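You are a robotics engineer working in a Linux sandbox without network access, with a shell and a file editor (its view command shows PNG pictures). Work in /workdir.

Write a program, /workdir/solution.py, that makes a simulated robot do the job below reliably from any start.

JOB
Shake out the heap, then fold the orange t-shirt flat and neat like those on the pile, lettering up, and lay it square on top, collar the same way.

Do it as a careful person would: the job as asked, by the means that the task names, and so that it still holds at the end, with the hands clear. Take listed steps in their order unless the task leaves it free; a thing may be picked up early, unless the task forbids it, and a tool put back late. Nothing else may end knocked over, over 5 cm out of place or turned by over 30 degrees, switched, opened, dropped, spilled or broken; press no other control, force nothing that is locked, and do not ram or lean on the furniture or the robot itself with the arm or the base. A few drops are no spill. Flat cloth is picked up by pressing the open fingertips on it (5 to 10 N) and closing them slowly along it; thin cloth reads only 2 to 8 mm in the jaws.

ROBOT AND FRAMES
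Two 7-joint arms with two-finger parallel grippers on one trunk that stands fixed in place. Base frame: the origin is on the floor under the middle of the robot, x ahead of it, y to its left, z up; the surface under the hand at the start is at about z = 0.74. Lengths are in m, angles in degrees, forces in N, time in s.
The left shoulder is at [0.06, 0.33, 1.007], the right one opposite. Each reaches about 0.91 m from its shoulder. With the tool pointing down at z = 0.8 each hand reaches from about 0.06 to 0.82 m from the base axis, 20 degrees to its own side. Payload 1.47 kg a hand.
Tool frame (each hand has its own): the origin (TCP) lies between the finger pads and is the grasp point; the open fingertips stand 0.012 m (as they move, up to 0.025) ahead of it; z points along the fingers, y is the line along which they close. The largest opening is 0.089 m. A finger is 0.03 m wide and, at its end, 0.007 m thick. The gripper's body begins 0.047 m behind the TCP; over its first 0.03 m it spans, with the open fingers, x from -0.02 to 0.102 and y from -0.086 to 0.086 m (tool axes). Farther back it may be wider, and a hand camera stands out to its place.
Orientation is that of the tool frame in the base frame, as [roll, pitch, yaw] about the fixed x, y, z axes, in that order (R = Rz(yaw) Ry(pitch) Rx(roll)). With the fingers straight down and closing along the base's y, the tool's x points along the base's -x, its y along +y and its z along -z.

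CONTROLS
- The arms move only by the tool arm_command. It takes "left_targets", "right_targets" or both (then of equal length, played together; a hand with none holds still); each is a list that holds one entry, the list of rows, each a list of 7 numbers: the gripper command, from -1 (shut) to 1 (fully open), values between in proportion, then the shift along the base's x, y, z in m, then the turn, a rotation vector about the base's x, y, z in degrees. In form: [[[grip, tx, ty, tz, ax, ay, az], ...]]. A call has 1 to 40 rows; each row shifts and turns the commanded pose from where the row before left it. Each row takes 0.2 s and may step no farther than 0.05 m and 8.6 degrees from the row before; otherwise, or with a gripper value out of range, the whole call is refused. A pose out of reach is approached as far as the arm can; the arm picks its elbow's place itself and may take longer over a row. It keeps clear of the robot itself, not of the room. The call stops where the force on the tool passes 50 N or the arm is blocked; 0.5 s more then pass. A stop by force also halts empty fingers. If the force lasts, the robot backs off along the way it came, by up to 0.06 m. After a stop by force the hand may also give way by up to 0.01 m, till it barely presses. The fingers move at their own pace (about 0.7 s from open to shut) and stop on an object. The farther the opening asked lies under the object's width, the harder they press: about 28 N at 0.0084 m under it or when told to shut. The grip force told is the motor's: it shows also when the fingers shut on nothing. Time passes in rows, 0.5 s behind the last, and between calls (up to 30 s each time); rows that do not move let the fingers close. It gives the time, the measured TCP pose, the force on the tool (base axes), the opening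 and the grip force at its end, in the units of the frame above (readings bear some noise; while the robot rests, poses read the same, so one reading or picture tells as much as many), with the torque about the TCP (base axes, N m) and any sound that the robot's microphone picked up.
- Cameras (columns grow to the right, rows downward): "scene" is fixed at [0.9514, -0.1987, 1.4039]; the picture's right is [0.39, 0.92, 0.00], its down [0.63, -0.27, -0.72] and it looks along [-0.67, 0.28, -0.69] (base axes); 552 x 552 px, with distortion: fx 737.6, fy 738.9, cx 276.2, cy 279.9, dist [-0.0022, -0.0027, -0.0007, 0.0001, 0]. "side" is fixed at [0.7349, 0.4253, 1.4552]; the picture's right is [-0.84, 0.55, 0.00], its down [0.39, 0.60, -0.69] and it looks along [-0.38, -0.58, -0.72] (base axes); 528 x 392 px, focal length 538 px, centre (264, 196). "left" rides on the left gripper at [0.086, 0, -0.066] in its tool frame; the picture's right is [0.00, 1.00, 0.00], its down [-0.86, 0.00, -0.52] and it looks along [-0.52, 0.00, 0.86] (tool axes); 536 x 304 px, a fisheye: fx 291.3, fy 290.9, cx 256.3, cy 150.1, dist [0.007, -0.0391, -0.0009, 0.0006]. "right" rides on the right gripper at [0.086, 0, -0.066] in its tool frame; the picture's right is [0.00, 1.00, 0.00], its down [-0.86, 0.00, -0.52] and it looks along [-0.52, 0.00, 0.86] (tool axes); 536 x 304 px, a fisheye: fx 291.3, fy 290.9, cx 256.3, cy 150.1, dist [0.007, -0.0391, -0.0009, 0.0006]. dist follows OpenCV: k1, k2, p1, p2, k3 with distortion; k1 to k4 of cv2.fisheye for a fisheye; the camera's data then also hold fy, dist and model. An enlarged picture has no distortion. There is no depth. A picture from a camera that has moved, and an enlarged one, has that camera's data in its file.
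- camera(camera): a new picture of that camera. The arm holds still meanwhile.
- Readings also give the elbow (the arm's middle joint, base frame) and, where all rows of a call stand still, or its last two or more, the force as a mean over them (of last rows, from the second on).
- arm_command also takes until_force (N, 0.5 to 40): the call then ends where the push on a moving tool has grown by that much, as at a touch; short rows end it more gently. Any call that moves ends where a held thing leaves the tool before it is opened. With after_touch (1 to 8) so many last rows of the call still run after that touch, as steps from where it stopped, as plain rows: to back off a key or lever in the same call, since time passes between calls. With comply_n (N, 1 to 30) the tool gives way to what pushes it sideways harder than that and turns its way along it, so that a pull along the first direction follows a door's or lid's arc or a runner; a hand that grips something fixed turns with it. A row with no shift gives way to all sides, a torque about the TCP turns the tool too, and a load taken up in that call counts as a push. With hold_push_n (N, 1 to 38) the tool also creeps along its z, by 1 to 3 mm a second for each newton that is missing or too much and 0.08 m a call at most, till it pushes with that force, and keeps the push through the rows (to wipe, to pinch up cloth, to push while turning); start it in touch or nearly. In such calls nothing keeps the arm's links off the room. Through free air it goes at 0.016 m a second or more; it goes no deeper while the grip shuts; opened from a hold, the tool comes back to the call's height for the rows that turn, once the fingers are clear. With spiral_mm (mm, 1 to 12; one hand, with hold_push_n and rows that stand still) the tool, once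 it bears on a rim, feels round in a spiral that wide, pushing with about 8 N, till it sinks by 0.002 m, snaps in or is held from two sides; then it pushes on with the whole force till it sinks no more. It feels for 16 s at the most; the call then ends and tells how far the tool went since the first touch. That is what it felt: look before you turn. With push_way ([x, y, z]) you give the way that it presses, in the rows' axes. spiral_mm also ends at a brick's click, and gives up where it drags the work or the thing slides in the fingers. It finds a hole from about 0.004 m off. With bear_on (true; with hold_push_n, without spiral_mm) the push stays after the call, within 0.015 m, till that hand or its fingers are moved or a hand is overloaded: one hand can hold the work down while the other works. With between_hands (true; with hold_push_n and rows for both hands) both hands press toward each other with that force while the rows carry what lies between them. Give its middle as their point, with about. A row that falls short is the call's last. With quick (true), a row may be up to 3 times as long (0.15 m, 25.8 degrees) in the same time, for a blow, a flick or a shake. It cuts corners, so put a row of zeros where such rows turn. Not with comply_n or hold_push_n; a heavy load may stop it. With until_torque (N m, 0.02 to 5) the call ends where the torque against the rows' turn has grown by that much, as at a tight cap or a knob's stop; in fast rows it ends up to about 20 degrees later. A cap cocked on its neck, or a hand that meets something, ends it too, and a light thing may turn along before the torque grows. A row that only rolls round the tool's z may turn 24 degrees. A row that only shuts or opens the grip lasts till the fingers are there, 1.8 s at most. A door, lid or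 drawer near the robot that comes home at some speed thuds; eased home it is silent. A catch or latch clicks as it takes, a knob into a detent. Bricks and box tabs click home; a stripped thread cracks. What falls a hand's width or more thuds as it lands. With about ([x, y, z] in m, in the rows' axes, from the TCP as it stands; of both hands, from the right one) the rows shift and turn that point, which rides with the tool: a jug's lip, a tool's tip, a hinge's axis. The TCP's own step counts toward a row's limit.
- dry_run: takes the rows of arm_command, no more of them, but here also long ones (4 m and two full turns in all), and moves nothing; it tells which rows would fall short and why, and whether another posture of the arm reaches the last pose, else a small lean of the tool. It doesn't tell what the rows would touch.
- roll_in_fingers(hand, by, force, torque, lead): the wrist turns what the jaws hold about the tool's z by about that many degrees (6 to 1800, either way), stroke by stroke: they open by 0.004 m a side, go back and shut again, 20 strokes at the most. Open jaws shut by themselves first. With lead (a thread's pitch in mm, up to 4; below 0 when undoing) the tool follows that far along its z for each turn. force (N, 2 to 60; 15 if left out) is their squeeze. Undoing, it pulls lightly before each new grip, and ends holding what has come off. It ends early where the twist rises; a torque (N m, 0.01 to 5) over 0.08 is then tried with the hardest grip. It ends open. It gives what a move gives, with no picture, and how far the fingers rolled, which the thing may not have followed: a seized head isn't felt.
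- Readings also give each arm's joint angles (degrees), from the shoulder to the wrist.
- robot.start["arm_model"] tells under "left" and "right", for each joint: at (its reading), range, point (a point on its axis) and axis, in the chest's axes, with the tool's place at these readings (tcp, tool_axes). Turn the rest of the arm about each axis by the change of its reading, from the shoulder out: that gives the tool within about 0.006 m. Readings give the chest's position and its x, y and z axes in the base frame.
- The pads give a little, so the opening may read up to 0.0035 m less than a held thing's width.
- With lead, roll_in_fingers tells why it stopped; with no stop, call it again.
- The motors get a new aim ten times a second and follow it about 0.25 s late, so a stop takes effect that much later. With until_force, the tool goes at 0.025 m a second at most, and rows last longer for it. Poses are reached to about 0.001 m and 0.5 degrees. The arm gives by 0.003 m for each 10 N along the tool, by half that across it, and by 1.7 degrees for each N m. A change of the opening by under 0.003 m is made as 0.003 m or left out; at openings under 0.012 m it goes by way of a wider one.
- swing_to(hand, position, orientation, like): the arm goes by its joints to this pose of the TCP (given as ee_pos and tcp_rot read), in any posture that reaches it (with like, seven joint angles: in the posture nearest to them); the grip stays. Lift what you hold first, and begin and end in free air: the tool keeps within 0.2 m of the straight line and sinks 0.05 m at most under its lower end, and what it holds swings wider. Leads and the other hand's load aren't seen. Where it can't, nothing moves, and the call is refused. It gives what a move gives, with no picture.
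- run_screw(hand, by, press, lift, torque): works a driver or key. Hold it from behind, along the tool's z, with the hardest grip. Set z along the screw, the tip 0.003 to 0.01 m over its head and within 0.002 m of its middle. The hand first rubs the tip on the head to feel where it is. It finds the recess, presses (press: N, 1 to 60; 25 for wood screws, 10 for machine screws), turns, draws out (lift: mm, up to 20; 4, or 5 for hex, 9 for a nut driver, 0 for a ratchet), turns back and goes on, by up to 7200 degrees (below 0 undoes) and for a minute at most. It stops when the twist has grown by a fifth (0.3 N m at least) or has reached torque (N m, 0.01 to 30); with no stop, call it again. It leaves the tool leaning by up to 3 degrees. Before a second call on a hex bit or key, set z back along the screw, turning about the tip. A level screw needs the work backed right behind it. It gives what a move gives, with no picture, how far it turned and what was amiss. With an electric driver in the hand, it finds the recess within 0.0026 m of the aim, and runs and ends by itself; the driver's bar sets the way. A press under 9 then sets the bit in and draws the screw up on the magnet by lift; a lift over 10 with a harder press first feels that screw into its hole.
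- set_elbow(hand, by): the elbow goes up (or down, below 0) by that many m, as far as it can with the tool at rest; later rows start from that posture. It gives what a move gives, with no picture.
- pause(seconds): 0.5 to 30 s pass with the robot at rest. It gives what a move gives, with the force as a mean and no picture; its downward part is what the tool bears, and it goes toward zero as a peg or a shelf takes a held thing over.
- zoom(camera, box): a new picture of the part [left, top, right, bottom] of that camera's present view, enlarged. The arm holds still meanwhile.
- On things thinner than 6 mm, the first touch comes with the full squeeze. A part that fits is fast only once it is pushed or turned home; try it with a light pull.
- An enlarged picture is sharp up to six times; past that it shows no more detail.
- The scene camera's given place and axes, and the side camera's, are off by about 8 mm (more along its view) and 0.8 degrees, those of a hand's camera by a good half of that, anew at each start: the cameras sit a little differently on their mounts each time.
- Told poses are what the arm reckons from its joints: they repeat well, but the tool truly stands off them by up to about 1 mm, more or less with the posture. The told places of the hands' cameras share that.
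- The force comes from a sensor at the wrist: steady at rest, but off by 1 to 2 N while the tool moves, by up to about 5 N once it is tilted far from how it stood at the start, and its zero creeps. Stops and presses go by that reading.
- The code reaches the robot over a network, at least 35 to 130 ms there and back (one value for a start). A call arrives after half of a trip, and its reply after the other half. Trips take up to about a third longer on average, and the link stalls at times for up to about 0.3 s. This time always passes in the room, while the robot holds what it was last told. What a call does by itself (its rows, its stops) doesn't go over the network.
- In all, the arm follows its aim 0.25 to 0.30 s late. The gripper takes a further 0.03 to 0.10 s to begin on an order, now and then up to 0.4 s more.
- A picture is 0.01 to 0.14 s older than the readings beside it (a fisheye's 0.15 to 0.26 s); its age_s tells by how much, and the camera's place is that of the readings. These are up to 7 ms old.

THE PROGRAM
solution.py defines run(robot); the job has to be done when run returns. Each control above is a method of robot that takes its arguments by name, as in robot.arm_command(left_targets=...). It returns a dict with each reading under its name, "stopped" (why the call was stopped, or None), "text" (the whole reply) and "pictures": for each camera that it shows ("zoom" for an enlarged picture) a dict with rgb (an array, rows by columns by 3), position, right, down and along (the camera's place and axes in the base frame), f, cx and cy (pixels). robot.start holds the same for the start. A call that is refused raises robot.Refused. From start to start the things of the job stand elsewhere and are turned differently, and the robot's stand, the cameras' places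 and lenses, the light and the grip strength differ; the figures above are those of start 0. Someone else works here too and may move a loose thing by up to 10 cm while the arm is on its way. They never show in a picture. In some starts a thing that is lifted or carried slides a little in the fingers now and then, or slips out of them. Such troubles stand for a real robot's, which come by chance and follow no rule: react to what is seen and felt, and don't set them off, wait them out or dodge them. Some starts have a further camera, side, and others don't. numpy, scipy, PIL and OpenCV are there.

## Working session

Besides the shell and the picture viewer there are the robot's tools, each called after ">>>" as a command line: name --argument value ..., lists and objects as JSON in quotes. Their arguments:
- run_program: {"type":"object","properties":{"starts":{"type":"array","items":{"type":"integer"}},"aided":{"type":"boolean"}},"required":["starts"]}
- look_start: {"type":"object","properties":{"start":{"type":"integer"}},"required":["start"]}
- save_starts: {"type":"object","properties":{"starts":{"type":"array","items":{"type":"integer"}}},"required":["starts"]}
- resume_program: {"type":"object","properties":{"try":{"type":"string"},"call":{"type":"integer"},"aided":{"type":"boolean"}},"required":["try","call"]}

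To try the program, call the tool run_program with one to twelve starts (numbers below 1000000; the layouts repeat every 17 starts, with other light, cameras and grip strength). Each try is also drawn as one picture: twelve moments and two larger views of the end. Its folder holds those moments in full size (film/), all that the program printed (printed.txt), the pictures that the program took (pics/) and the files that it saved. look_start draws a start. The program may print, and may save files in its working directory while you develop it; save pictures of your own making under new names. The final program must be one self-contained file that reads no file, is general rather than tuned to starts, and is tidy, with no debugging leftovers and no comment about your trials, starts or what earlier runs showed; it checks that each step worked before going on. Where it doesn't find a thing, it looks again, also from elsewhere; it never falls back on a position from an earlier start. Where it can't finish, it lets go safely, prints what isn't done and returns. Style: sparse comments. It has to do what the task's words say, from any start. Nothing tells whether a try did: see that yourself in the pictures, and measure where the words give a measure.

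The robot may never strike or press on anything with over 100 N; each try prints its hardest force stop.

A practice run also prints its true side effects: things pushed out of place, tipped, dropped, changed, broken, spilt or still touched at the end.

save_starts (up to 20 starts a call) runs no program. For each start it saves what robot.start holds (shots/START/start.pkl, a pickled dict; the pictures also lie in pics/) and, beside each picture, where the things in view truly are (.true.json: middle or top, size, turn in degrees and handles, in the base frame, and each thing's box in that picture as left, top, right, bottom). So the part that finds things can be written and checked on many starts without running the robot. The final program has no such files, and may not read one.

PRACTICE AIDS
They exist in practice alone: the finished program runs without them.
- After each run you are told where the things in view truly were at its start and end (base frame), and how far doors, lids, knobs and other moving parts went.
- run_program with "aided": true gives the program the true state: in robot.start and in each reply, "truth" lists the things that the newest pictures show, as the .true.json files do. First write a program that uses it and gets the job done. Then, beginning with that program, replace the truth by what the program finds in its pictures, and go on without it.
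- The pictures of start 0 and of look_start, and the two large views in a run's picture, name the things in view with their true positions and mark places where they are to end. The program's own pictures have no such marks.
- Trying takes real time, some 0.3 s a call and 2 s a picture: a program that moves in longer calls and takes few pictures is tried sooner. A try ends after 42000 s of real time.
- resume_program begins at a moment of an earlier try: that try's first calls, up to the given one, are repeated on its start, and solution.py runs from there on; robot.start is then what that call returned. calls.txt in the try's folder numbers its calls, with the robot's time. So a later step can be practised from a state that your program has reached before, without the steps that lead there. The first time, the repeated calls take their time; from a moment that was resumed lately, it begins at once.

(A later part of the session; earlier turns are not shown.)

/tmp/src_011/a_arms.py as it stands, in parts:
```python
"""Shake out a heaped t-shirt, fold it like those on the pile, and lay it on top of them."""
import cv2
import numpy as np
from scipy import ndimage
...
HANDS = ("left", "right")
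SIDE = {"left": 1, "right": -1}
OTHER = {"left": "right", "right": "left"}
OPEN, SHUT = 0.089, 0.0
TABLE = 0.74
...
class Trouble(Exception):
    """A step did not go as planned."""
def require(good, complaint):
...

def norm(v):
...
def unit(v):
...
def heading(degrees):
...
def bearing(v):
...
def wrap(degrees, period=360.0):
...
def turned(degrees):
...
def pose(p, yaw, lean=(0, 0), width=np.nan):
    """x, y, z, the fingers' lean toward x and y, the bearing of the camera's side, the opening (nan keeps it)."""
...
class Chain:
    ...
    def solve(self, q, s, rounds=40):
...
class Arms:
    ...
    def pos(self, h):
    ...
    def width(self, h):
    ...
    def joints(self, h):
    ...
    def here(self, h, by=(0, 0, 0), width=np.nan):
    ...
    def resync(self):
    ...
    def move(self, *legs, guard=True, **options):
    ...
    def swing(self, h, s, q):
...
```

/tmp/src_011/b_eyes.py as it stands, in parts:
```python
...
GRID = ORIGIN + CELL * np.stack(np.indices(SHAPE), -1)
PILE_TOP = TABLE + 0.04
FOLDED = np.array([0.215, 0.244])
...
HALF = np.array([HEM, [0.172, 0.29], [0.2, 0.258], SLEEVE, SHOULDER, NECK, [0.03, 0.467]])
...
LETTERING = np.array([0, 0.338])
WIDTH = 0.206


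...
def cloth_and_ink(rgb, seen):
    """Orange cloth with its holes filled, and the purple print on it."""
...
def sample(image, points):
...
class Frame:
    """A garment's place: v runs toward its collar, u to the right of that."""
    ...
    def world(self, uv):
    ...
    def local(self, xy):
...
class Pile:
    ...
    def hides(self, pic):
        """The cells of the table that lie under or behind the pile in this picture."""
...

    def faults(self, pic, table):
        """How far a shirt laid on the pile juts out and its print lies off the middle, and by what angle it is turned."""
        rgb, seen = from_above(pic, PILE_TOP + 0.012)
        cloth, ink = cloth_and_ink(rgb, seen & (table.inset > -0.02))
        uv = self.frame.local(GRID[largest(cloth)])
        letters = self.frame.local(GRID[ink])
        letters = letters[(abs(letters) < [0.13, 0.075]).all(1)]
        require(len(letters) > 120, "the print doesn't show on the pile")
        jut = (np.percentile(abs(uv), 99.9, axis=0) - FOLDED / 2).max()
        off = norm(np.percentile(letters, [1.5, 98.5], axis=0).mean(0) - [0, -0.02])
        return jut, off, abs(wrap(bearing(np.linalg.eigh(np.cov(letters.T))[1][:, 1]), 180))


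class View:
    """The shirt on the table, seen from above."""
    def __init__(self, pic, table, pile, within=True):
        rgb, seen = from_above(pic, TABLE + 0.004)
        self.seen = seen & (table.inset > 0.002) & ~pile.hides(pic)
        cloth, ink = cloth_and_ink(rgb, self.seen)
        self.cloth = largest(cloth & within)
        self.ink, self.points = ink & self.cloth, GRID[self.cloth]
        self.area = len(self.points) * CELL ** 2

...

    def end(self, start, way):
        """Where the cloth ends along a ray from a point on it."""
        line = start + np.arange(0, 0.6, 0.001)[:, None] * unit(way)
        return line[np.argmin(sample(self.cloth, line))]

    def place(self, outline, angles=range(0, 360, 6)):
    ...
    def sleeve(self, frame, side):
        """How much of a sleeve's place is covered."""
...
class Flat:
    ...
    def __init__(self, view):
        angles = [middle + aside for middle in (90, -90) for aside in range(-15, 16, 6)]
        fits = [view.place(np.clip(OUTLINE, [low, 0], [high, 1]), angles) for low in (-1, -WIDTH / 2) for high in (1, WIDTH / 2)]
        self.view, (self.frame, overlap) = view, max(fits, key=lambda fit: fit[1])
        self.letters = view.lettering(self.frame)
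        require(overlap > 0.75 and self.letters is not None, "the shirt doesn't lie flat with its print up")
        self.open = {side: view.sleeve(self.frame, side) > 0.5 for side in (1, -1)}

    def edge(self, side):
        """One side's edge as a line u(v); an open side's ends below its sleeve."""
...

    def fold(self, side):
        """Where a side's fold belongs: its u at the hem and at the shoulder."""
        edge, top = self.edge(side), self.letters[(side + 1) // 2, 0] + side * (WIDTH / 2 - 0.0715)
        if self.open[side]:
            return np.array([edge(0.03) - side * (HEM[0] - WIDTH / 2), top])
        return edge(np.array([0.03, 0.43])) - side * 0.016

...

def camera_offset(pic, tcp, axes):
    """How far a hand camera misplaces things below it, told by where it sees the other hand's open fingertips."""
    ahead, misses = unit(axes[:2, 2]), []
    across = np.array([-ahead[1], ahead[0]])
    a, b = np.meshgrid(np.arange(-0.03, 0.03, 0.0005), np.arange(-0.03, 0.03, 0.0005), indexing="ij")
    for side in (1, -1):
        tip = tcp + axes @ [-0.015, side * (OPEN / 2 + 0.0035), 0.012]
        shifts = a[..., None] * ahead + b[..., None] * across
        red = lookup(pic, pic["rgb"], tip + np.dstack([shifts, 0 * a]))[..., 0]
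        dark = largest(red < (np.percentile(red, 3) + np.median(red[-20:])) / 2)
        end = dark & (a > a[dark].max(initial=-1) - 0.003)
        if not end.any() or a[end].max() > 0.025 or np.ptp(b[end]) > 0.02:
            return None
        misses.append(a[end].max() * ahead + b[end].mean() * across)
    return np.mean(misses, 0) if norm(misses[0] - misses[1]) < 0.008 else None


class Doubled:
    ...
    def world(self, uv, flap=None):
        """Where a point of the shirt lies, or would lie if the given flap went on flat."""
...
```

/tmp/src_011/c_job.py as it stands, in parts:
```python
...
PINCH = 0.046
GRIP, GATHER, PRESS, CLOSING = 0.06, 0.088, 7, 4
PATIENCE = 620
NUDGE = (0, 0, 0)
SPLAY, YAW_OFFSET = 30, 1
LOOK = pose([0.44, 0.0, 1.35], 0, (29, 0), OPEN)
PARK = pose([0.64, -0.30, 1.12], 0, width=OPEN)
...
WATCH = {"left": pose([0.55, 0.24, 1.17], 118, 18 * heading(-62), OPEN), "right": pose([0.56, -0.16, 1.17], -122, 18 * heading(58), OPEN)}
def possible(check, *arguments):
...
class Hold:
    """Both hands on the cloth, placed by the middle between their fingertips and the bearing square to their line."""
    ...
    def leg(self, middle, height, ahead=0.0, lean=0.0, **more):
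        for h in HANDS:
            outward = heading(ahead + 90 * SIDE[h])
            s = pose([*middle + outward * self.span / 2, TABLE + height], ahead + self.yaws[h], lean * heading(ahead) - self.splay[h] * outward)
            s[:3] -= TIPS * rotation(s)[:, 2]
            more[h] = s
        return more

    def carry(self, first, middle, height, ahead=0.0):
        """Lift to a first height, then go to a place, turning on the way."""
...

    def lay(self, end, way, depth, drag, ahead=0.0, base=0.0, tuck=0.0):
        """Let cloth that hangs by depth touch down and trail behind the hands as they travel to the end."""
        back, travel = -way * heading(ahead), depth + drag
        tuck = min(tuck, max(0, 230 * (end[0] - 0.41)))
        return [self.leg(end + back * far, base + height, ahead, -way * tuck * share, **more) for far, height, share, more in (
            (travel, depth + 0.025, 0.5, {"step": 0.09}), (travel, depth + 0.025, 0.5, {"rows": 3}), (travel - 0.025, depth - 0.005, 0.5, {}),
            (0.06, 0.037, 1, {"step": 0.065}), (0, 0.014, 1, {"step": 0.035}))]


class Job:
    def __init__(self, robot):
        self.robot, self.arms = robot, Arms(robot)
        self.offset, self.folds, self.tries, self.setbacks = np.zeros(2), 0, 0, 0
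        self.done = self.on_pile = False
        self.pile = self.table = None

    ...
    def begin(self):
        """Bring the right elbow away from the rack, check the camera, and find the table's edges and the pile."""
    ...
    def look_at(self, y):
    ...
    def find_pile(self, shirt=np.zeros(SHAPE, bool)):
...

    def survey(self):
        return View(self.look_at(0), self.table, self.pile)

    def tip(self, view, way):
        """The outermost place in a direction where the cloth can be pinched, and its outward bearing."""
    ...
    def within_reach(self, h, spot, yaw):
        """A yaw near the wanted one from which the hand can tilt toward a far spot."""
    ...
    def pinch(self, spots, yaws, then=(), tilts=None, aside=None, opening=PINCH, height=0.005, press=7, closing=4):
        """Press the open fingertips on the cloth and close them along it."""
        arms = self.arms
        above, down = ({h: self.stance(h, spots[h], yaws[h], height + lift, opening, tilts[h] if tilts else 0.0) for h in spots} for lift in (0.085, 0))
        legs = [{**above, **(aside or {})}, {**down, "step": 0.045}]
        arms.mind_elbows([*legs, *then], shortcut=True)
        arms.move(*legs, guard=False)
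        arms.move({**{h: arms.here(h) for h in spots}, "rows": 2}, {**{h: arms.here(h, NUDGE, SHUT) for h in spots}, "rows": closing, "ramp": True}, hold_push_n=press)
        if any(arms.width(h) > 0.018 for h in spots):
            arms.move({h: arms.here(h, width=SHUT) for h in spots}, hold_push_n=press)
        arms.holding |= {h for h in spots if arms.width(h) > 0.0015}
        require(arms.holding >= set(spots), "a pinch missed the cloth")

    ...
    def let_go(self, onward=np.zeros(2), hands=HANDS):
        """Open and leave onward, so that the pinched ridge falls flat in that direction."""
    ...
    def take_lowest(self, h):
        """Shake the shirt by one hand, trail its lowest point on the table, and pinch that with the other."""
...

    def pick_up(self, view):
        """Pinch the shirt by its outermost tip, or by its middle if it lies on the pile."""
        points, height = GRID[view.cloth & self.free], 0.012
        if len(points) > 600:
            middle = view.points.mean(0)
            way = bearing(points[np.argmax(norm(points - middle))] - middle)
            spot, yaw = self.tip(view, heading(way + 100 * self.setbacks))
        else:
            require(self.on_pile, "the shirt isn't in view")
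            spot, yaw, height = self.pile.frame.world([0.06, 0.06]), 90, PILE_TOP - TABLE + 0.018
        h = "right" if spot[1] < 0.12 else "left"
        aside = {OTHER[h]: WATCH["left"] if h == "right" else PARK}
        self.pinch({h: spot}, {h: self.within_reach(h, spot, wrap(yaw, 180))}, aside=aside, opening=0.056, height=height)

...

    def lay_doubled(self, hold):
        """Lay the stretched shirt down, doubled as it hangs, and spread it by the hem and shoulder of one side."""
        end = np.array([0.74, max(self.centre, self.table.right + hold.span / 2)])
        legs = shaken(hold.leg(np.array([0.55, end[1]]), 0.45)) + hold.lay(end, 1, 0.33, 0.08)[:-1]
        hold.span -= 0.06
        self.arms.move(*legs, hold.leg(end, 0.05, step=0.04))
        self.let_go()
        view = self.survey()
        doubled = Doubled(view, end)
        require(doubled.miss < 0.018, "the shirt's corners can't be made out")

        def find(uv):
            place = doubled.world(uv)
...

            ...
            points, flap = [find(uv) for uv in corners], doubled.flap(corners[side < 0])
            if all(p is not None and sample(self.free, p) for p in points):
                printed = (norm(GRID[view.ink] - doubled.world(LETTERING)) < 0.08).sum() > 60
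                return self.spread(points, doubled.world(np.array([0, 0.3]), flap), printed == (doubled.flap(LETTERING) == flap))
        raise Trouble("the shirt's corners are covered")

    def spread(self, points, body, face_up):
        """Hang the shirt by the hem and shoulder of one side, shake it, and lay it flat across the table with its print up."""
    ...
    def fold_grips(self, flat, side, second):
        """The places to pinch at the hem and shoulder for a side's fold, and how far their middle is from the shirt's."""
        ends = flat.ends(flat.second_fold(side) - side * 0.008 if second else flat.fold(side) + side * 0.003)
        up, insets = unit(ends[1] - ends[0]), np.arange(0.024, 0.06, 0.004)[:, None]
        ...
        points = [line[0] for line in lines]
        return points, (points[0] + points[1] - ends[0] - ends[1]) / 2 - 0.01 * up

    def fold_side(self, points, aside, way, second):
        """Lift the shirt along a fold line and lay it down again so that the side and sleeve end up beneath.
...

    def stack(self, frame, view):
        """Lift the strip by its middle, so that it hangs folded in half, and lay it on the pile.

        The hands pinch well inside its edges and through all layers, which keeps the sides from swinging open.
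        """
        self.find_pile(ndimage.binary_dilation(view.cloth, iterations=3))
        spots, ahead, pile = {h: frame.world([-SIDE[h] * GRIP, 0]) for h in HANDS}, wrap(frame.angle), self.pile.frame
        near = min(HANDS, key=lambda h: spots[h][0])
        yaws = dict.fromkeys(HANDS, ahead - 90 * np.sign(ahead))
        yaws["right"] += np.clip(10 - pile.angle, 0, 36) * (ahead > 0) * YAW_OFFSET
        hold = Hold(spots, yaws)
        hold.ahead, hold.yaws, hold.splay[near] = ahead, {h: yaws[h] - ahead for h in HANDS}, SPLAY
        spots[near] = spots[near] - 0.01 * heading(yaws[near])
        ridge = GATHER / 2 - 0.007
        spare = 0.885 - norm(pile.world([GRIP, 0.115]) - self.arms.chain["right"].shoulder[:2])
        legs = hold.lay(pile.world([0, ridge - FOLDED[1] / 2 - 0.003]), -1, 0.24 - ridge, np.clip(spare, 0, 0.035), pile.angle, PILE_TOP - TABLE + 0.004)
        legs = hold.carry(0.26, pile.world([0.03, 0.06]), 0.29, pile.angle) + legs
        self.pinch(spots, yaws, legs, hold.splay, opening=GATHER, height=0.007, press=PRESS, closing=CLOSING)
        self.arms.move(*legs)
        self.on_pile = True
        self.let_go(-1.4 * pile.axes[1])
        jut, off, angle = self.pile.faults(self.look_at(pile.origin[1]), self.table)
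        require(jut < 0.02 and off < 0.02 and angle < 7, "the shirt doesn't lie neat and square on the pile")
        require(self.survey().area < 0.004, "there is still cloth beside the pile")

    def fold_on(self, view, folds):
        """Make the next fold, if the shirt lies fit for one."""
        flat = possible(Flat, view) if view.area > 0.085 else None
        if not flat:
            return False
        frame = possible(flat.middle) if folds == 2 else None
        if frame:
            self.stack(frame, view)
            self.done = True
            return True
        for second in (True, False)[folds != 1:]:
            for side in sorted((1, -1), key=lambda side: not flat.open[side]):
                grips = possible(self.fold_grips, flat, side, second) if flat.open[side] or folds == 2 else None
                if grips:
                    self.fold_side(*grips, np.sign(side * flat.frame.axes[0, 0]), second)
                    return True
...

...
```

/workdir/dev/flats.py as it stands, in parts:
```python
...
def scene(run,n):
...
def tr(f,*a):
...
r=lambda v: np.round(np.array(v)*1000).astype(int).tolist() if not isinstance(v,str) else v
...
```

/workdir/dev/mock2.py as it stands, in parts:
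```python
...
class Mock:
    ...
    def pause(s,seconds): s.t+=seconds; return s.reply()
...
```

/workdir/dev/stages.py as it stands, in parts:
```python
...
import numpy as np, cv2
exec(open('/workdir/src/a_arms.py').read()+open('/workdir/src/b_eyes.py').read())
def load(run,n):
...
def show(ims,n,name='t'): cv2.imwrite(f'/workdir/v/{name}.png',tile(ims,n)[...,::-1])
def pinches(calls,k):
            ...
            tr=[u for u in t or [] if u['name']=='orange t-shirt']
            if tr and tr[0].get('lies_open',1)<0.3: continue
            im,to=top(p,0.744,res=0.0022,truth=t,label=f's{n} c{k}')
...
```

```bash
cd /workdir && python3 - <<'E'
import re
p='src/b_eyes.py'; s=open(p).read()
def sub(a,b,n=1):
    global s
    assert s.count(a)==n,(a,s.count(a))
    s=s.replace(a,b)
sub('''WIDTH = 0.206
''','''WIDTH = 0.204
ENDS = np.array([0.03, 0.43])
''')
sub('''    def faults(self, pic, table):
        """How far a shirt laid on the pile juts out and its print lies off the middle, and by what angle it is turned."""
''','''    def faults(self, pic, table):
        """How far a shirt on the pile juts out, its collar is off the middle, its print off its place and turned, as shares of what may be."""
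''')
sub('''        off = norm(np.percentile(letters, [1.5, 98.5], axis=0).mean(0) - [0, -0.02])
        return jut, off, abs(wrap(bearing(np.linalg.eigh(np.cov(letters.T))[1][:, 1]), 180))
''','''        middle = np.percentile(letters, [1.5, 98.5], axis=0).mean(0)
        turn = wrap(bearing(np.linalg.eigh(np.cov(letters.T))[1][:, 1]), 180)
        collar = middle + 0.13 * heading(turn + 90)
        return np.array([jut / 0.017, abs(collar[0]) / 0.018, abs(middle[1] + 0.017) / 0.018, abs(turn) / 6])
''')
sub('''        self.seen = seen & (table.inset > 0.002) & ~pile.hides(pic)
        cloth, ink = cloth_and_ink(rgb, self.seen)
''','''        self.clear = seen & (table.inset > -0.035) & ~pile.hides(pic)
        self.seen = self.clear & (table.inset > 0.002)
        cloth, ink = cloth_and_ink(rgb, self.seen)
        self.overhanging = cloth_and_ink(rgb, self.clear)[0]
''')
sub('''    def end(self, start, way):
        """Where the cloth ends along a ray from a point on it."""
        line = start + np.arange(0, 0.6, 0.001)[:, None] * unit(way)
        return line[np.argmin(sample(self.cloth, line))]
''','''    def end(self, start, way, overhang=False):
        """Where the cloth ends along a ray from a point on it."""
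        line = start + np.arange(0, 0.6, 0.001)[:, None] * unit(way)
        return line[np.argmin(sample(self.overhanging if overhang else self.cloth, line))]
''')
a=s.index('    def fold(self, side):'); b=s.index('def camera_offset')
s=s[:a]+'''    def find_collar(self):
        """The u of the collar's middle, told by the notch in the top edge or else by the print."""
        u, up = np.arange(-0.14, 0.141, 0.004), self.frame.axes[1]
        ends = np.array([self.view.end(self.frame.world([k, 0.36]), up, overhang=True) for k in u])
        v = self.frame.local(ends)[:, 1]
        shown = sample(self.view.clear, ends + 0.003 * up) & (v > 0.41)
        fits = [(0.004, self.letters[:, 0].mean())]
        for middle in fits[0][1] + np.arange(-0.035, 0.036, 0.001):
            use = shown & (abs(u - middle) < 0.092)
            if use.sum() > 20:
                gap = (v - np.interp(abs(u - middle), *HALF[:3:-1].T))[use]
                fits.append((np.std(gap - np.polyval(np.polyfit(u[use], gap, 1), u[use])), middle))
        return min(fits)[1]

    def first_fold(self, side):
        """The line to lift the shirt by for a side's fold, as u at the hem and the shoulder; a folded side keeps its fold."""
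        edge = self.edge(side)(ENDS)
        return np.array([edge[0] - side * 0.076, self.collar + side * 0.097]) if self.open[side] else edge - side * 0.013

    def second_fold(self, side):
        """The same for an open side, going by the other side's fold, if that one is true."""
        require(self.open[side] and not self.open[-side], "the first fold didn't hold")
        hem, top = self.edge(-side)(ENDS)
        line = np.array([hem + side * 0.192, (self.collar + top) / 2 + side * 0.154])
        true = abs(side * (self.collar - top) - 0.092) < 0.018 and abs(line[0] - self.first_fold(side)[0]) < 0.028
        require(true, "the first fold is out of place")
        return line

    def ends(self, fold):
        """Where a fold's line meets the hem and the shoulder."""
        a, b = self.frame.world(np.c_[fold, ENDS])
        ends = np.array([self.view.end((a + b) / 2, a - b), self.view.end((a + b) / 2, b - a)])
        require(abs(norm(ends[0] - ends[1]) - 0.456) < 0.035 and abs(fold[0] - fold[1]) < 0.05, "the shirt isn't smooth")
        return ends

    def middle(self):
        """The frame at the middle of the strip, if both sides are folded true."""
        require(not any(self.open.values()), "a sleeve sticks out")
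        right, left = self.edge(1), self.edge(-1)
        require(abs((right + left)(0.43) / 2 - self.collar) < 0.015, "the collar isn't in the middle")
        require((abs((right - left)(ENDS) - WIDTH) < 0.02).all(), "the strip's width is off")
        a, b = self.frame.world([[(right + left)(v) / 2, v] for v in (0, 0.48)])
        frame = Frame(a, bearing(b - a))
        u, v = frame.local(self.view.points).T
        require(abs(np.ptp(np.percentile(v, [0.5, 99.7])) - 0.465) < 0.028, "the strip's length is off")
        require(np.percentile(abs(u), 99.8) < WIDTH / 2 + 0.022, "something sticks out")
        return Frame(frame.world([0, self.letters[:, 1].mean() - 0.107]), frame.angle)


'''+s[b:]
sub('''        self.open = {side: view.sleeve(self.frame, side) > 0.5 for side in (1, -1)}
''','''        self.open = {side: view.sleeve(self.frame, side) > 0.5 for side in (1, -1)}
        self.collar = self.find_collar()
''')
open(p,'w').write(s)
E
cat > /tmp/neck2.py <<'E'
import sys; sys.path.insert(0,'/workdir/dev')
from flats import *
for n in sys.argv[2:]:
    calls,pics,table,pile=scene(sys.argv[1],n); last=None
    for k,p,t in pics:
        if abs(p['position'][1])>0.1:
            f=tr(pile.faults,p,table)
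            if not isinstance(f,str) and f[0]<3: print(f's{n} c{k} faults',np.round(f,2))
            continue
        v=View(p,table,pile)
        if v.area<0.085: continue
        t0=time.time(); f=tr(Flat,v)
        if isinstance(f,str): continue
        u=[u for u in t if u['name']=='orange t-shirt'][0]
        neck=f.frame.local(np.array(u['neck'][:2]))
        P,W=pinches(calls,k); P=sorted([f.frame.local(np.array(q[:2])) for q in P],key=lambda q:q[1])
        E={s:tr(f.edge,s) for s in (1,-1)}
        m=tr(f.middle)
        print(f's{n} c{k} cpu {time.time()-t0:.1f} neck',r(neck),'print',r(f.letters[:,0].mean()-neck[0]),'fit',r(f.collar-neck[0]),'pinch',r(P),'edges',[ 'open' if f.open[s] else '?' if isinstance(E[s],str) else r(E[s](0.43)-neck[0]) for s in (1,-1)],
          [r(tr(f.second_fold if not f.open[-s] else f.first_fold,s)) for s in (1,-1) if f.open[s]], '' if any(f.open.values()) else m if isinstance(m,str) else r(f.frame.local(m.origin)))
E
python3 /tmp/neck2.py 011 0 1 4 7 8 11 12 14 15 16 2>&1 | cut -c1-220
```

```text
s0 c51 cpu 0.4 neck [-4, 459] print 15 fit 3 pinch [[108, 27], [119, 427]] edges ['open', -95] [[78, 104]] 
s0 c62 cpu 0.4 neck [-8, 467] print 4 fit 2 pinch [[-106, 18], [-85, 437]] edges [120, 'open'] ['the first fold is out of place'] 
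s0 c75 cpu 0.4 neck [-21, 469] print 15 fit 0 pinch [[-63, 235], [64, 236]] edges [125, -75] [] the collar isn't in the middle
s0 c91 faults [0.5  1.63 0.39 1.43]
s1 c77 cpu 0.5 neck [-8, 468] print -7 fit -1 pinch [[-111, 25], [-124, 423]] edges [101, 'open'] ['the first fold is out of place'] 
s1 c88 cpu 0.4 neck [7, 470] print -3 fit -2 pinch [[97, 19], [93, 438]] edges ['open', -109] [[94, 106]] 
s1 c99 cpu 0.4 neck [27, 467] print -16 fit -5 pinch [[63, 234], [-63, 237]] edges [77, -128] [] the collar isn't in the middle
s1 c114 faults [0.56 1.49 0.69 0.89]
s4 c50 cpu 0.5 neck [2, 459] print -4 fit -3 pinch [[76, 18], [107, 426]] edges ['open', -128] ['the first fold is out of place'] 
s4 c61 cpu 0.4 neck [3, 465] print 1 fit 0 pinch [[-100, 21], [-89, 439]] edges [105, 'open'] [[-94, -98]] 
s4 c72 cpu 0.4 neck [-7, 468] print 8 fit -1 pinch [[-62, 243], [65, 244]] edges [113, -90] [] [3, 233]
s4 c88 faults [0.92 0.67 1.22 0.39]
s4 c126 cpu 0.4 neck [70, 424] print -1 fit -6 pinch [[-112, 64], [21, 446]] edges [29, '?'] [] an edge isn't straight
s7 c50 cpu 0.5 neck [-17, 467] print 4 fit 1 pinch [[-109, 21], [-122, 429]] edges [129, 'open'] ['the first fold is out of place'] 
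s7 c61 cpu 0.4 neck [-13, 468] print 11 fit 2 pinch [[96, 27], [87, 439]] edges ['open', -94] [[93, 95]] 
s7 c73 cpu 0.5 neck [3, 473] print -1 fit 2 pinch [[-66, 238], [60, 239]] edges [99, -108] [] [-2, 235]
s7 c89 faults [1.03 0.42 0.33 0.26]
s8 c80 cpu 0.4 neck [-2, 458] print -12 fit -5 pinch [[-107, 26], [-114, 425]] edges [129, 'open'] ['the first fold is out of place'] 
s8 c91 cpu 0.4 neck [-4, 461] print 3 fit -3 pinch [[91, 23], [88, 434]] edges ['open', -105] [[86, 96]] 
s8 c103 cpu 0.4 neck [6, 465] print -5 fit -1 pinch [[-57, 234], [54, 235]] edges [81, -106] [] [-3, 234]
s8 c118 faults [0.61 0.44 0.73 0.18]
s11 c60 cpu 0.5 neck [-25, 457] print 7 fit -1 pinch [[-112, 24], [-128, 420]] edges [137, 'open'] ['the first fold is out of place'] 
s11 c71 cpu 0.5 neck [-13, 455] print 12 fit 0 pinch [[97, 28], [96, 425]] edges ['open', -87] [[95, 97]] 
s11 c82 cpu 0.5 neck [-3, 458] print -3 fit 3 pinch [[56, 234], [-56, 235]] edges [102, -93] [] [0, 229]
s11 c97 faults [0.67 0.36 1.07 0.17]
s12 c67 cpu 0.5 neck [-104, 294] print 125 fit 160 pinch [[78, 8], [-103, 233]] edges ['?', '?'] [] an edge isn't straight
s12 c94 cpu 0.5 neck [11, 464] print -1 fit 4 pinch [[-104, 22], [-94, 423]] edges [141, 'open'] ['the first fold is out of place'] 
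s12 c105 cpu 0.5 neck [-4, 463] print 8 fit 1 pinch [[95, 20], [93, 447]] edges ['open', -103] [[88, 99]] 
s12 c116 cpu 0.5 neck [12, 467] print -4 fit 3 pinch [[-67, 237], [60, 241]] edges [83, -117] [] the collar isn't in the middle
s14 c50 cpu 0.5 neck [-16, 465] print 3 fit 2 pinch [[-115, 25], [-121, 428]] edges [120, 'open'] ['the first fold is out of place'] 
s14 c61 cpu 0.5 neck [-9, 464] print 6 fit -1 pinch [[98, 19], [92, 435]] edges ['open', -96] [[92, 97]] 
s14 c73 cpu 0.5 neck [5, 473] print -6 fit 0 pinch [[53, 239], [-58, 242]] edges [88, -105] [] [-3, 238]
s14 c86 faults [0.78 0.41 0.74 0.18]
s15 c71 cpu 0.5 neck [-124, 437] print 62 fit 62 pinch [[119, 84], [37, 443]] edges ['?', 'open'] ["an edge isn't straight"] 
s15 c84 cpu 0.5 neck [-39, 469] print 19 fit 3 pinch [[-105, 18], [-126, 427]] edges [158, 'open'] ['the first fold is out of place'] 
s15 c95 cpu 0.5 neck [-6, 468] print 12 fit 7 pinch [[93, 18], [112, 437]] edges ['open', -84] [[85, 109]] 
s15 c106 cpu 0.5 neck [-10, 468] print 7 fit 3 pinch [[-67, 237], [61, 238]] edges [109, -96] [] [-3, 228]
s15 c121 faults [0.7  0.11 1.03 0.31]
s16 c53 cpu 0.5 neck [-1, 447] print 38 fit 3 pinch [[114, 21], [124, 408]] edges ['open', -115] ['the first fold is out of place'] 
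s16 c64 cpu 0.5 neck [-15, 464] print 8 fit -2 pinch [[-93, 15], [-89, 439]] edges [124, 'open'] ['the first fold is out of place'] 
s16 c76 cpu 0.5 neck [-25, 463] print 10 fit 0 pinch [[91, 19], [94, 439]] edges [133, -73] [] the collar isn't in the middle
s16 c87 cpu 0.5 neck [-11, 466] print 5 fit -1 pinch [[-185, 59], [-153, 410]] edges [127, 'open'] ['the first fold is out of place'] 
s16 c100 cpu 0.5 neck [23, 457] print 10 fit 2 pinch [[122, 33], [134, 423]] edges ['open', -139] ['the first fold is out of place'] 
s16 c111 cpu 0.5 neck [-1, 468] print -6 fit 1 pinch [[-89, 27], [-107, 431]] edges ['?', 'open'] ["an edge isn't straight"] 
s16 c123 cpu 0.5 neck [-1, 462] print 14 fit -2 pinch [[94, 23], [97, 438]] edges ['open', -100] [[89, 102]] 
```

```bash
cd /workdir && python3 - <<'E'
def sub(a,b,n=1):
    global s
    assert s.count(a)==n,(a,s.count(a))
    s=s.replace(a,b)
p='src/b_eyes.py'; s=open(p).read()
sub('abs(middle[1] + 0.017) / 0.018','abs(middle[1] + 0.02) / 0.019')
open(p,'w').write(s)

p='src/c_job.py'; s=open(p).read()
sub('''GRIP, GATHER, PRESS, CLOSING = 0.06, 0.088, 7, 4
PATIENCE = 620
NUDGE = (0, 0, 0)
SPLAY, YAW_OFFSET = 30, 1
''','''GRIP = 0.052
LAST_START, LAST_STEP = 660, 900
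''')
sub('''        self.done = self.on_pile = False
''','''        self.on_pile = False
''')
sub('arms.here(h, NUDGE, SHUT)','arms.here(h, width=SHUT)')
a=s.index('    def pick_up(self, view):'); b=s.index('    def lay_doubled')
s=s[:a]+'''    def pick_up(self, view, way=None):
        """Pinch the shirt by its tip in a direction, else by its outermost one, or by its middle if it lies on the pile."""
        require(self.arms.last["clock"] < LAST_START, "there is no time to begin again", GiveUp)
        points, height = GRID[view.cloth & self.free], 0.012
        if len(points) > 600:
            middle = view.points.mean(0)
            way = way or bearing(points[np.argmax(norm(points - middle))] - middle) + 100 * self.setbacks
            spot, yaw = self.tip(view, heading(way))
        else:
            require(self.on_pile, "the shirt isn't in view")
            spot, yaw, height = self.pile.frame.world([0.06, 0.06]), 90, PILE_TOP - TABLE + 0.018
        h = "right" if spot[1] < 0.12 else "left"
        aside = {OTHER[h]: WATCH["left"] if h == "right" else PARK}
        self.pinch({h: spot}, {h: self.within_reach(h, spot, wrap(yaw, 180))}, aside=aside, opening=0.056, height=height)

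    def untangle(self):
        """Pass the shirt from hand to hand by its lowest point until the two hold it stretched from corner to corner."""
        arms, place = self.arms, np.array([0.6, 0.0])
        h = min(arms.holding)
        for turn in range(6):
            length = self.take_lowest(h)
            if length > (0.54 if turn < 3 else 0.5):
                hold = Hold({g: arms.pos(g)[:2] for g in HANDS}, {g: arms.at[g][5] for g in HANDS})
                hold.yaws, hold.span = {g: 90 * SIDE[g] for g in HANDS}, length - 0.13
                arms.move({g: arms.here(g, [0, 0, 0.08]) for g in HANDS}, hold.leg(place, 0.45, step=0.09))
                hold.span = 0.62
                arms.move(hold.leg(place, 0.45), until_force=3.0)
                hold.span = norm(arms.pos("left") - arms.pos("right")) - 0.012
                if hold.span > 0.49:
                    return hold
                hold.span -= 0.1
                arms.move(hold.leg(place, 0.45))
            arms.holding.discard(h)
            arms.move({h: arms.here(h, width=OPEN), "rows": 2}, {h: arms.here(h, [0, 0.03 * SIDE[h], 0.06])}, guard=False)
            h = OTHER[h]
        raise Trouble("the shirt stays tangled")

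'''+s[b:]
sub('''        """Lay the stretched shirt down, doubled as it hangs, and spread it by the hem and shoulder of one side."""
''','''        """Lay the stretched shirt down, doubled as it hangs, and spread it by one side or else take it up by a trailing corner."""
''')
sub('''        require(doubled.miss < 0.018, "the shirt's corners can't be made out")
''','')
sub('''            if all(p is not None and sample(self.free, p) for p in points):
''','''            if doubled.miss < 0.015 and all(p is not None and sample(self.free, p) for p in points):
''')
sub('''        raise Trouble("the shirt's corners are covered")
''','''        self.pick_up(view, 205)
''')
sub('''flat.second_fold(side) - side * 0.008 if second else flat.fold(side) + side * 0.003''','''flat.second_fold(side) if second else flat.first_fold(side)''')
sub(''' - ends[0] - ends[1]) / 2 - 0.01 * up''',''' - ends[0] - ends[1]) / 2''')
a=s.index('    def stack(self'); 
s=s[:a]+'''    def stack(self, frame, view):
        """Lift the strip by its middle, so that it hangs folded in half, and lay it on the pile.

        The hands pinch well inside its edges and through all layers, which keeps the sides from swinging open.
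        """
        self.find_pile(ndimage.binary_dilation(view.cloth, iterations=3))
        spots, ahead, pile = {h: frame.world([-SIDE[h] * GRIP, 0]) for h in HANDS}, wrap(frame.angle), self.pile.frame
        near = min(HANDS, key=lambda h: spots[h][0])
        yaws = dict.fromkeys(HANDS, ahead - 90 * np.sign(ahead))
        yaws["right"] += np.clip(10 - pile.angle, 0, 36) * (ahead > 0)
        hold = Hold(spots, yaws)
        hold.ahead, hold.yaws, hold.splay[near] = ahead, {h: yaws[h] - ahead for h in HANDS}, 30
        hold.span += STRETCH
        spots[near] = spots[near] - 0.01 * heading(yaws[near])
        drag = np.clip(0.885 - norm(pile.world([GRIP, 0.115]) - self.arms.chain["right"].shoulder[:2]), 0, 0.035)
        for opening in (0.065, 0.088):
            ridge = opening / 2 - 0.007
            legs = hold.carry(0.26, pile.world([0.03, 0.06]), 0.29, pile.angle)
            legs += hold.lay(pile.world([0, ridge - FOLDED[1] / 2]), -1, 0.24 - ridge, drag, pile.angle, PILE_TOP - TABLE + 0.004, rest=6)
            if self.arms.holding:
                self.let_go()
            self.pinch(spots, yaws, legs, hold.splay, opening=opening, height=0.007, press=10, closing=8)
            if min(map(self.arms.width, HANDS)) > 0.0055:
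                break
        self.on_pile = True
        self.arms.move(*legs)
        self.let_go(-1.4 * pile.axes[1])
        worst = self.pile.faults(self.look_at(pile.origin[1]), self.table).max()
        require(worst < (1 if self.arms.last["clock"] < 450 else 1.25), "the shirt doesn't lie neat and square on the pile")
        require(self.survey().area < 0.004, "there is still cloth beside the pile")

    def fold_on(self, view, folds):
        """Make the next fold, if the shirt lies fit for one."""
        flat = possible(Flat, view) if view.area > 0.085 else None
        if not flat:
            return False
        frame = possible(flat.middle) if folds == 2 else None
        if frame:
            self.stack(frame, view)
            self.done = True
            return True
        for second in (True, False)[folds != 1:]:
            for side in sorted((1, -1), key=flat.promise):
                grips = possible(self.fold_grips, flat, side, second) if flat.open[side] or folds == 2 else None
                if grips:
                    self.fold_side(*grips, np.sign(side * flat.frame.axes[0, 0]), second)
                    return True
        return False

    def advance(self):
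        """Take the next step that the shirt's state calls for."""
        folds, self.folds = self.folds, 0
        if not self.pile:
            return self.begin()
        if not self.arms.holding:
            view = self.survey()
            self.tries += 1
            if self.tries < 9:
                if self.fold_on(view, folds):
                    return
                clear = possible(self.clear_side, view) if view.area > 0.1 else None
                if clear:
                    return self.spread(*clear)
            self.pick_up(view)
        self.tries = 0
        hold = self.untangle()
        self.on_pile = False
        self.lay_doubled(hold)

    def recover(self):
        """After trouble, keep at most one hand on the cloth, and only if the shirt is off the table already."""
        arms = self.arms
        arms.last = self.robot.pause(seconds=0.8)
        arms.resync()
        self.setbacks += 1
        keep = [h for h in HANDS if h in arms.holding and arms.width(h) > 0.0015 and arms.pos(h)[2] > TABLE + 0.12][:self.setbacks % 3 > 0]
        if arms.holding or any(arms.pos(h)[2] < TABLE + 0.12 for h in HANDS):
            self.let_go(hands=[h for h in HANDS if h not in keep])

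    def put_down(self):
        """Lower whatever is still held to the table and let go."""
        arms = self.arms
        arms.last = self.robot.pause(seconds=0.8)
        arms.resync()
        if arms.holding:
            arms.move({h: pose([*arms.pos(h)[:2], TABLE + 0.09], arms.at[h][5]) for h in arms.holding}, guard=False)
        self.let_go()


def run(robot):
    job, complaint = Job(robot), None
    while not job.done and job.arms.last["clock"] < LAST_STEP and job.setbacks < 30:
        try:
            if complaint:
                job.recover()
            complaint = None
            job.advance()
        except GiveUp:
            break
        except (Trouble, robot.Refused) as trouble:
            complaint = str(trouble)
    if job.done:
        return print("The shirt lies folded on the pile.")
    possible(job.put_down)
    print("Not done")
'''
open(p,'w').write(s)
E
```

```text
(no output)
```

```bash
cd /workdir && python3 - <<'E'
def sub(a,b,n=1):
    global s
    assert s.count(a)==n,(a,s.count(a))
    s=s.replace(a,b)
p='src/c_job.py'; s=open(p).read()
sub('''        require(self.arms.last["clock"] < LAST_START, "there is no time to begin again", GiveUp)
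''','')
sub('key=flat.promise','key=lambda side: not flat.open[side]')
sub('''        self.on_pile = False
        self.pile = self.table = None
''','''        self.done = self.on_pile = False
        self.pile = self.table = None
''')
sub('''LAST_START, LAST_STEP = 660, 900
''','''STRETCH = 0.0
LAST_REDO, LAST_STEP = 660, 900
''')
sub('''            s = pose([*middle + outward * self.span / 2, TABLE + height], ahead + self.yaws[h], lean * heading(ahead) - self.splay[h] * outward)
''','''            place = [*middle + outward * self.span / 2, TABLE + height + 0.0002 * self.splay[h]]
            s = pose(place, ahead + self.yaws[h], lean * heading(ahead) - self.splay[h] * outward)
''')
sub('base=0.0, tuck=0.0):','base=0.0, tuck=0.0, rest=3):')
sub('{"rows": 3}','{"rows": rest}')
sub('''    def survey(self):
        return View(self.look_at(0), self.table, self.pile)
''','''    def survey(self, places=(0, 0.3, -0.12)):
        for y in places:
            view = View(self.look_at(y), self.table, self.pile)
            if view.area > 0.008:
                break
        return view
''')
sub('require(self.survey().area < 0.004','require(self.survey([0]).area < 0.004')
a=s.index('    def put_down(self):')
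s=s[:a]+'''    def put_down(self):
        """Lower whatever is still held to the table and let go."""
        arms = self.arms
        arms.last = self.robot.pause(seconds=0.8)
        arms.resync()
        if arms.holding:
            possible(arms.move, {h: pose([*arms.pos(h)[:2], TABLE + 0.09], arms.at[h][5]) for h in arms.holding})
        self.let_go()


def run(robot):
    job, complaint = Job(robot), None
    while not job.done and job.setbacks < 30 and job.arms.last["clock"] < (LAST_REDO if job.on_pile else LAST_STEP):
        try:
            if complaint:
                job.recover()
            complaint = None
            job.advance()
        except (Trouble, robot.Refused) as trouble:
            complaint = str(trouble)
    if job.done:
        print("The shirt lies folded on the pile.")
        return
    with contextlib.suppress(Trouble, robot.Refused):
        job.put_down()
    print(f"Not done: the shirt is not neatly folded on the pile ({complaint or 'time is up'}).")
'''
open(p,'w').write(s)
p='src/a_arms.py'; s=open(p).read()
sub('import cv2\n','import contextlib\n\nimport cv2\n')
open(p,'w').write(s)
E
grep -n "def begin" -A18 src/c_job.py; grep -n "def find_pile" -A14 src/c_job.py; cat dev/mocks.sh; cat dev/mock2.py | head -80
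```

```text
70:    def begin(self):
71-        """Bring the right elbow away from the rack, check the camera, and find the table's edges and the pile."""
72-        arms = self.arms
73-        arms.move({"right": pose([0.58, -0.12, arms.pos("right")[2]], 160), "left": pose([0.45, 0.22, 1.15], -130)}, guard=False)
74-        s = pose([0.58, -0.18, 1.1], 0)
75-        arms.swing("right", s, arms.chain["right"].solve(np.array([85.0, 50, -85, 85, 55, 85, 0]), s))
76-        arms.resync()
77-        for aside in ([0, 0], [0.14, -0.02], [-0.1, -0.02]):
78-            arms.move({"left": LOOK, "right": MARK + [*aside, 0, 0, 0, 0, 0]})
79-            offset = camera_offset(self.picture(), arms.pos("right"), arms.rot("right"))
80-            if offset is not None:
81-                self.offset = offset
82-                break
83-        arms.move({"right": PARK})
84-        self.table = Table(self.picture())
85-        self.find_pile()
86-
87-    def look_at(self, y):
88-        self.arms.move({"left": LOOK + [0, y, 0, 0, 0, 0, 0], "right": PARK})
93:    def find_pile(self, shirt=np.zeros(SHAPE, bool)):
94-        for y in ([self.pile.frame.origin[1]] if self.pile else []) + [0.36, 0.55, 0.15]:
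95-            pile = possible(Pile, self.look_at(y), self.table, shirt)
96-            if pile and not pile.whole:
97-                pile = possible(Pile, self.look_at(pile.frame.origin[1]), self.table, shirt)
98-            if pile:
99-                break
100-        require(pile, "the pile wasn't found")
101-        self.pile = pile
102-        self.centre = self.table.right + min((pile.corners[:, 1].min() - self.table.right) / 2, 0.275)
103-        self.free = (self.table.inset > 0.02) & (ndimage.distance_transform_edt(~painted(pile.corners)) * CELL > 0.025)
104-
105-    def survey(self, places=(0, 0.3, -0.12)):
106-        for y in places:
107-            view = View(self.look_at(y), self.table, self.pile)
#!/bin/bash
cd /workdir; for n in $(seq 0 16); do (OMP_NUM_THREADS=1 python3 dev/mock2.py $n > /tmp/m$n.txt 2>&1) & if (( n % 2 )); then wait; fi; done; wait; for n in $(seq 0 16); do echo "== $n $(grep -c swing_to /tmp/m$n.txt) swings $(grep '^\[' /tmp/m$n.txt | tail -1) $(tail -1 /tmp/m$n.txt)"; grep -B3 -E '^    !|TROUBLE|Error' /tmp/m$n.txt | grep -E '^\[|^    !|TROUBLE|Error' | cut -c1-150; done
"""Kinematic stand-in: checks row limits, reach, elbow room and joint speeds."""
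import pickle, sys, json, glob, os, numpy as np
sys.path.insert(0,'/workdir/dev')
from kin import *; import vis
class Refused(Exception): pass
class Mock:
    Refused=Refused
    def __init__(s,n):
        s.n=n; s.start=pickle.load(open(f'/workdir/shots/{n}/start.pkl','rb'))
        s.q={h:np.radians(s.start[h+'_joint angles']) for h in K}; s.w={h:0.089 for h in K}; s.t=0
    def reply(s,notes=()):
        r={'stopped':None,'clock':s.t,'text':'\n'.join(notes),'pictures':{}}
        for h in K:
            x,R,P,A=K[h].fk(s.q[h])
            r.update({h+'_ee_pos':x.round(4).tolist(),h+'_tcp_rot':Rot.from_matrix(R).as_euler('xyz',degrees=True).tolist(),h+'_width':s.w[h],h+'_wrist_force':[0,0,0],h+'_joint angles':np.degrees(s.q[h]).tolist()})
        return r
    def arm_command(s,quick=False,**k):
        notes=[]; R_={h:np.array(k[h+'_targets'][0]) for h in K if h+'_targets' in k}; st={h:K[h].fk(s.q[h])[:2] for h in R_}; m=3 if quick else 1
        n=len(next(iter(R_.values()))); assert n<=40; worst={}
        for i in range(n):
            for h in R_:
                r=R_[h][i]; p,R=st[h]; q0=s.q[h]
                assert abs(r[0])<=1 and np.linalg.norm(r[1:4])<=0.05*m and np.linalg.norm(r[4:])<=8.6*m,(h,i,r)
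                for j in range(4):
                    p=p+r[1:4]/4; R=Rot.from_rotvec(r[4:]/4,degrees=True).as_matrix()@R
                    s.q[h],e=K[h].ik(p,R,s.q[h])
                st[h]=p,R; s.w[h]=max(0.004,(r[0]+1)*0.0445)
                if abs(s.q[h]-q0)[:4].max()>np.radians(24) or abs(s.q[h]-q0).max()>np.radians(36): worst[h+'f']=f'{h} row {i} fast joint {np.degrees(s.q[h]-q0).round()}'
                if e>2e-3: worst[h+'s']=f'{h} row {i} short {e:.3f} at {p.round(2)}'
                if (np.minimum(s.q[h]-K[h].rng[:,0],K[h].rng[:,1]-s.q[h])<0.02).any(): worst[h+'l']=f'{h} row {i} at limit {np.degrees(s.q[h]).round()}'
            x,R,P,A=K['right'].fk(s.q['right']); hs=P[3]-0.12*A[3]
            if s.t>3 and (hs[1]<-0.42 or s.q['right'][1]<np.radians(21) or np.linalg.norm(P[3,:2]-[-0.09,0])<0.085): worst['h']=f'ELBOW row {i} {hs.round(2)} {P[3].round(2)} {np.degrees(s.q["right"]).round()}'
        s.t+=0.2*n+0.6
        return s.reply(worst.values())
    def swing_to(s,hand,position,orientation,like):
        s.q[hand],e=K[hand].ik(np.array(position),Rot.from_euler('xyz',orientation,degrees=True).as_matrix(),np.radians(like)); s.t+=1.5
        return s.reply()
    def pause(s,seconds): s.t+=seconds; return s.reply()
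    def camera(s,camera): return {'pictures':{camera:s.start['pictures'][camera]}}
    def zoom(s,camera,box):
        if K['left'].fk(s.q['left'])[0][1]>0.1: return {'pictures':{'zoom':s.start['pictures']['left']}}
        return {'pictures':{'zoom':vis.load('/workdir/runs/004_start%d/pics/006_zoom'%(9 if s.n in (6,7,8,9,11,14) else 0))}}
if __name__=='__main__':
    os.environ['N']=sys.argv[1]; sys.path.insert(0,'/workdir'); import solution,time
    t=time.time(); solution.run(Mock(int(sys.argv[1]))); print('cpu',time.time()-t)
```

```bash
cd /workdir && python3 - <<'E'
def sub(a,b,n=1):
    global s
    assert s.count(a)==n,(a,s.count(a))
    s=s.replace(a,b)
p='src/c_job.py'; s=open(p).read()
sub('''        arms.move({"right": pose([0.58, -0.12, arms.pos("right")[2]], 160), "left": pose([0.45, 0.22, 1.15], -130)}, guard=False)
        s = pose([0.58, -0.18, 1.1], 0)
        arms.swing("right", s, arms.chain["right"].solve(np.array([85.0, 50, -85, 85, 55, 85, 0]), s))
        arms.resync()
''','''        if arms.joints("right")[1] < 22:
            arms.move({"right": pose([0.58, -0.12, arms.pos("right")[2]], 160), "left": pose([0.45, 0.22, 1.15], -130)}, guard=False)
            s = pose([0.58, -0.18, 1.1], 0)
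            arms.swing("right", s, arms.chain["right"].solve(np.array([85.0, 50, -85, 85, 55, 85, 0]), s))
            arms.resync()
''')
open(p,'w').write(s)
import pickle,glob
for n in range(17):
    s=pickle.load(open(f'shots/{n}/start.pkl','rb')); print(n,s['right_joint angles'][1],end='; ')
print()
import sys; sys.path.insert(0,'dev')
from stages import *
ims=[]
for run in ('009','011'):
  for d in sorted(glob.glob(f'runs/{run}_start*')):
    n=d.split('start')[-1]
    try: calls,dump,pics,log=load(run,n)
    except Exception as e: continue
    L=[(next((u['lies_open'] for u in t or [] if u['name']=='orange t-shirt'),0),k,p,t) for k,p,t in pics]
    print(run,n,[l[0] for l in L if l[0]>0.55])
    l,k,p,t=max(L,key=lambda x:x[0])
    if run=='011' and l>0.6: ims.append(top(p,0.744,res=0.002,truth=t,label=f's{n} c{k} {l}')[0])
show(ims,4)
E
grep -oh "lies_open[^,}]*" runs/00[2-8]*/*.txt | sort | uniq -c | sort -k3 | tail -5
```

```text
0 -16.4; 1 -12.0; 2 -12.6; 3 -18.7; 4 -19.1; 5 -19.8; 6 -25.3; 7 -26.9; 8 -31.3; 9 -28.7; 10 -20.8; 11 -26.4; 12 -14.0; 13 -15.5; 14 -21.2; 15 -27.5; 16 -29.7; 
009 0 [0.66, 0.8, 0.75, 0.57, 0.57]
009 1 [0.67, 0.79, 0.71, 0.57, 0.57]
009 10 [0.62, 0.86, 0.74]
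009 11 [0.57, 0.81, 0.6]
009 2 [0.67, 0.84, 0.61]
009 3 [0.65, 0.83, 0.74, 0.57, 0.57]
009 4 [0.71, 0.8, 0.74, 0.56, 0.59, 0.68]
009 5 [0.65, 0.83, 0.61, 0.74]
009 6 [0.6, 0.82, 0.73, 0.57, 0.57]
009 7 []
009 8 []
009 9 [0.59, 0.83, 0.74, 0.56, 0.56]
011 0 [0.66, 0.78, 0.75]
011 1 [0.61, 0.8, 0.76]
011 11 [0.66, 0.85, 0.74]
011 12 [0.73, 0.86, 0.76]
011 14 [0.64, 0.83, 0.75]
011 15 [0.79, 0.84, 0.71]
011 16 [0.78, 0.78, 0.79, 0.8, 0.66, 0.74]
011 2 []
011 4 [0.62, 0.84, 0.76, 0.57]
011 5 [0.61]
011 7 [0.65, 0.82, 0.75]
011 8 [0.8, 0.75]
      2 lies_open': 0.22
      1 lies_open': 0.23
      2 lies_open': 0.24
      3 lies_open': 0.25
      2 lies_open': 0.31
```

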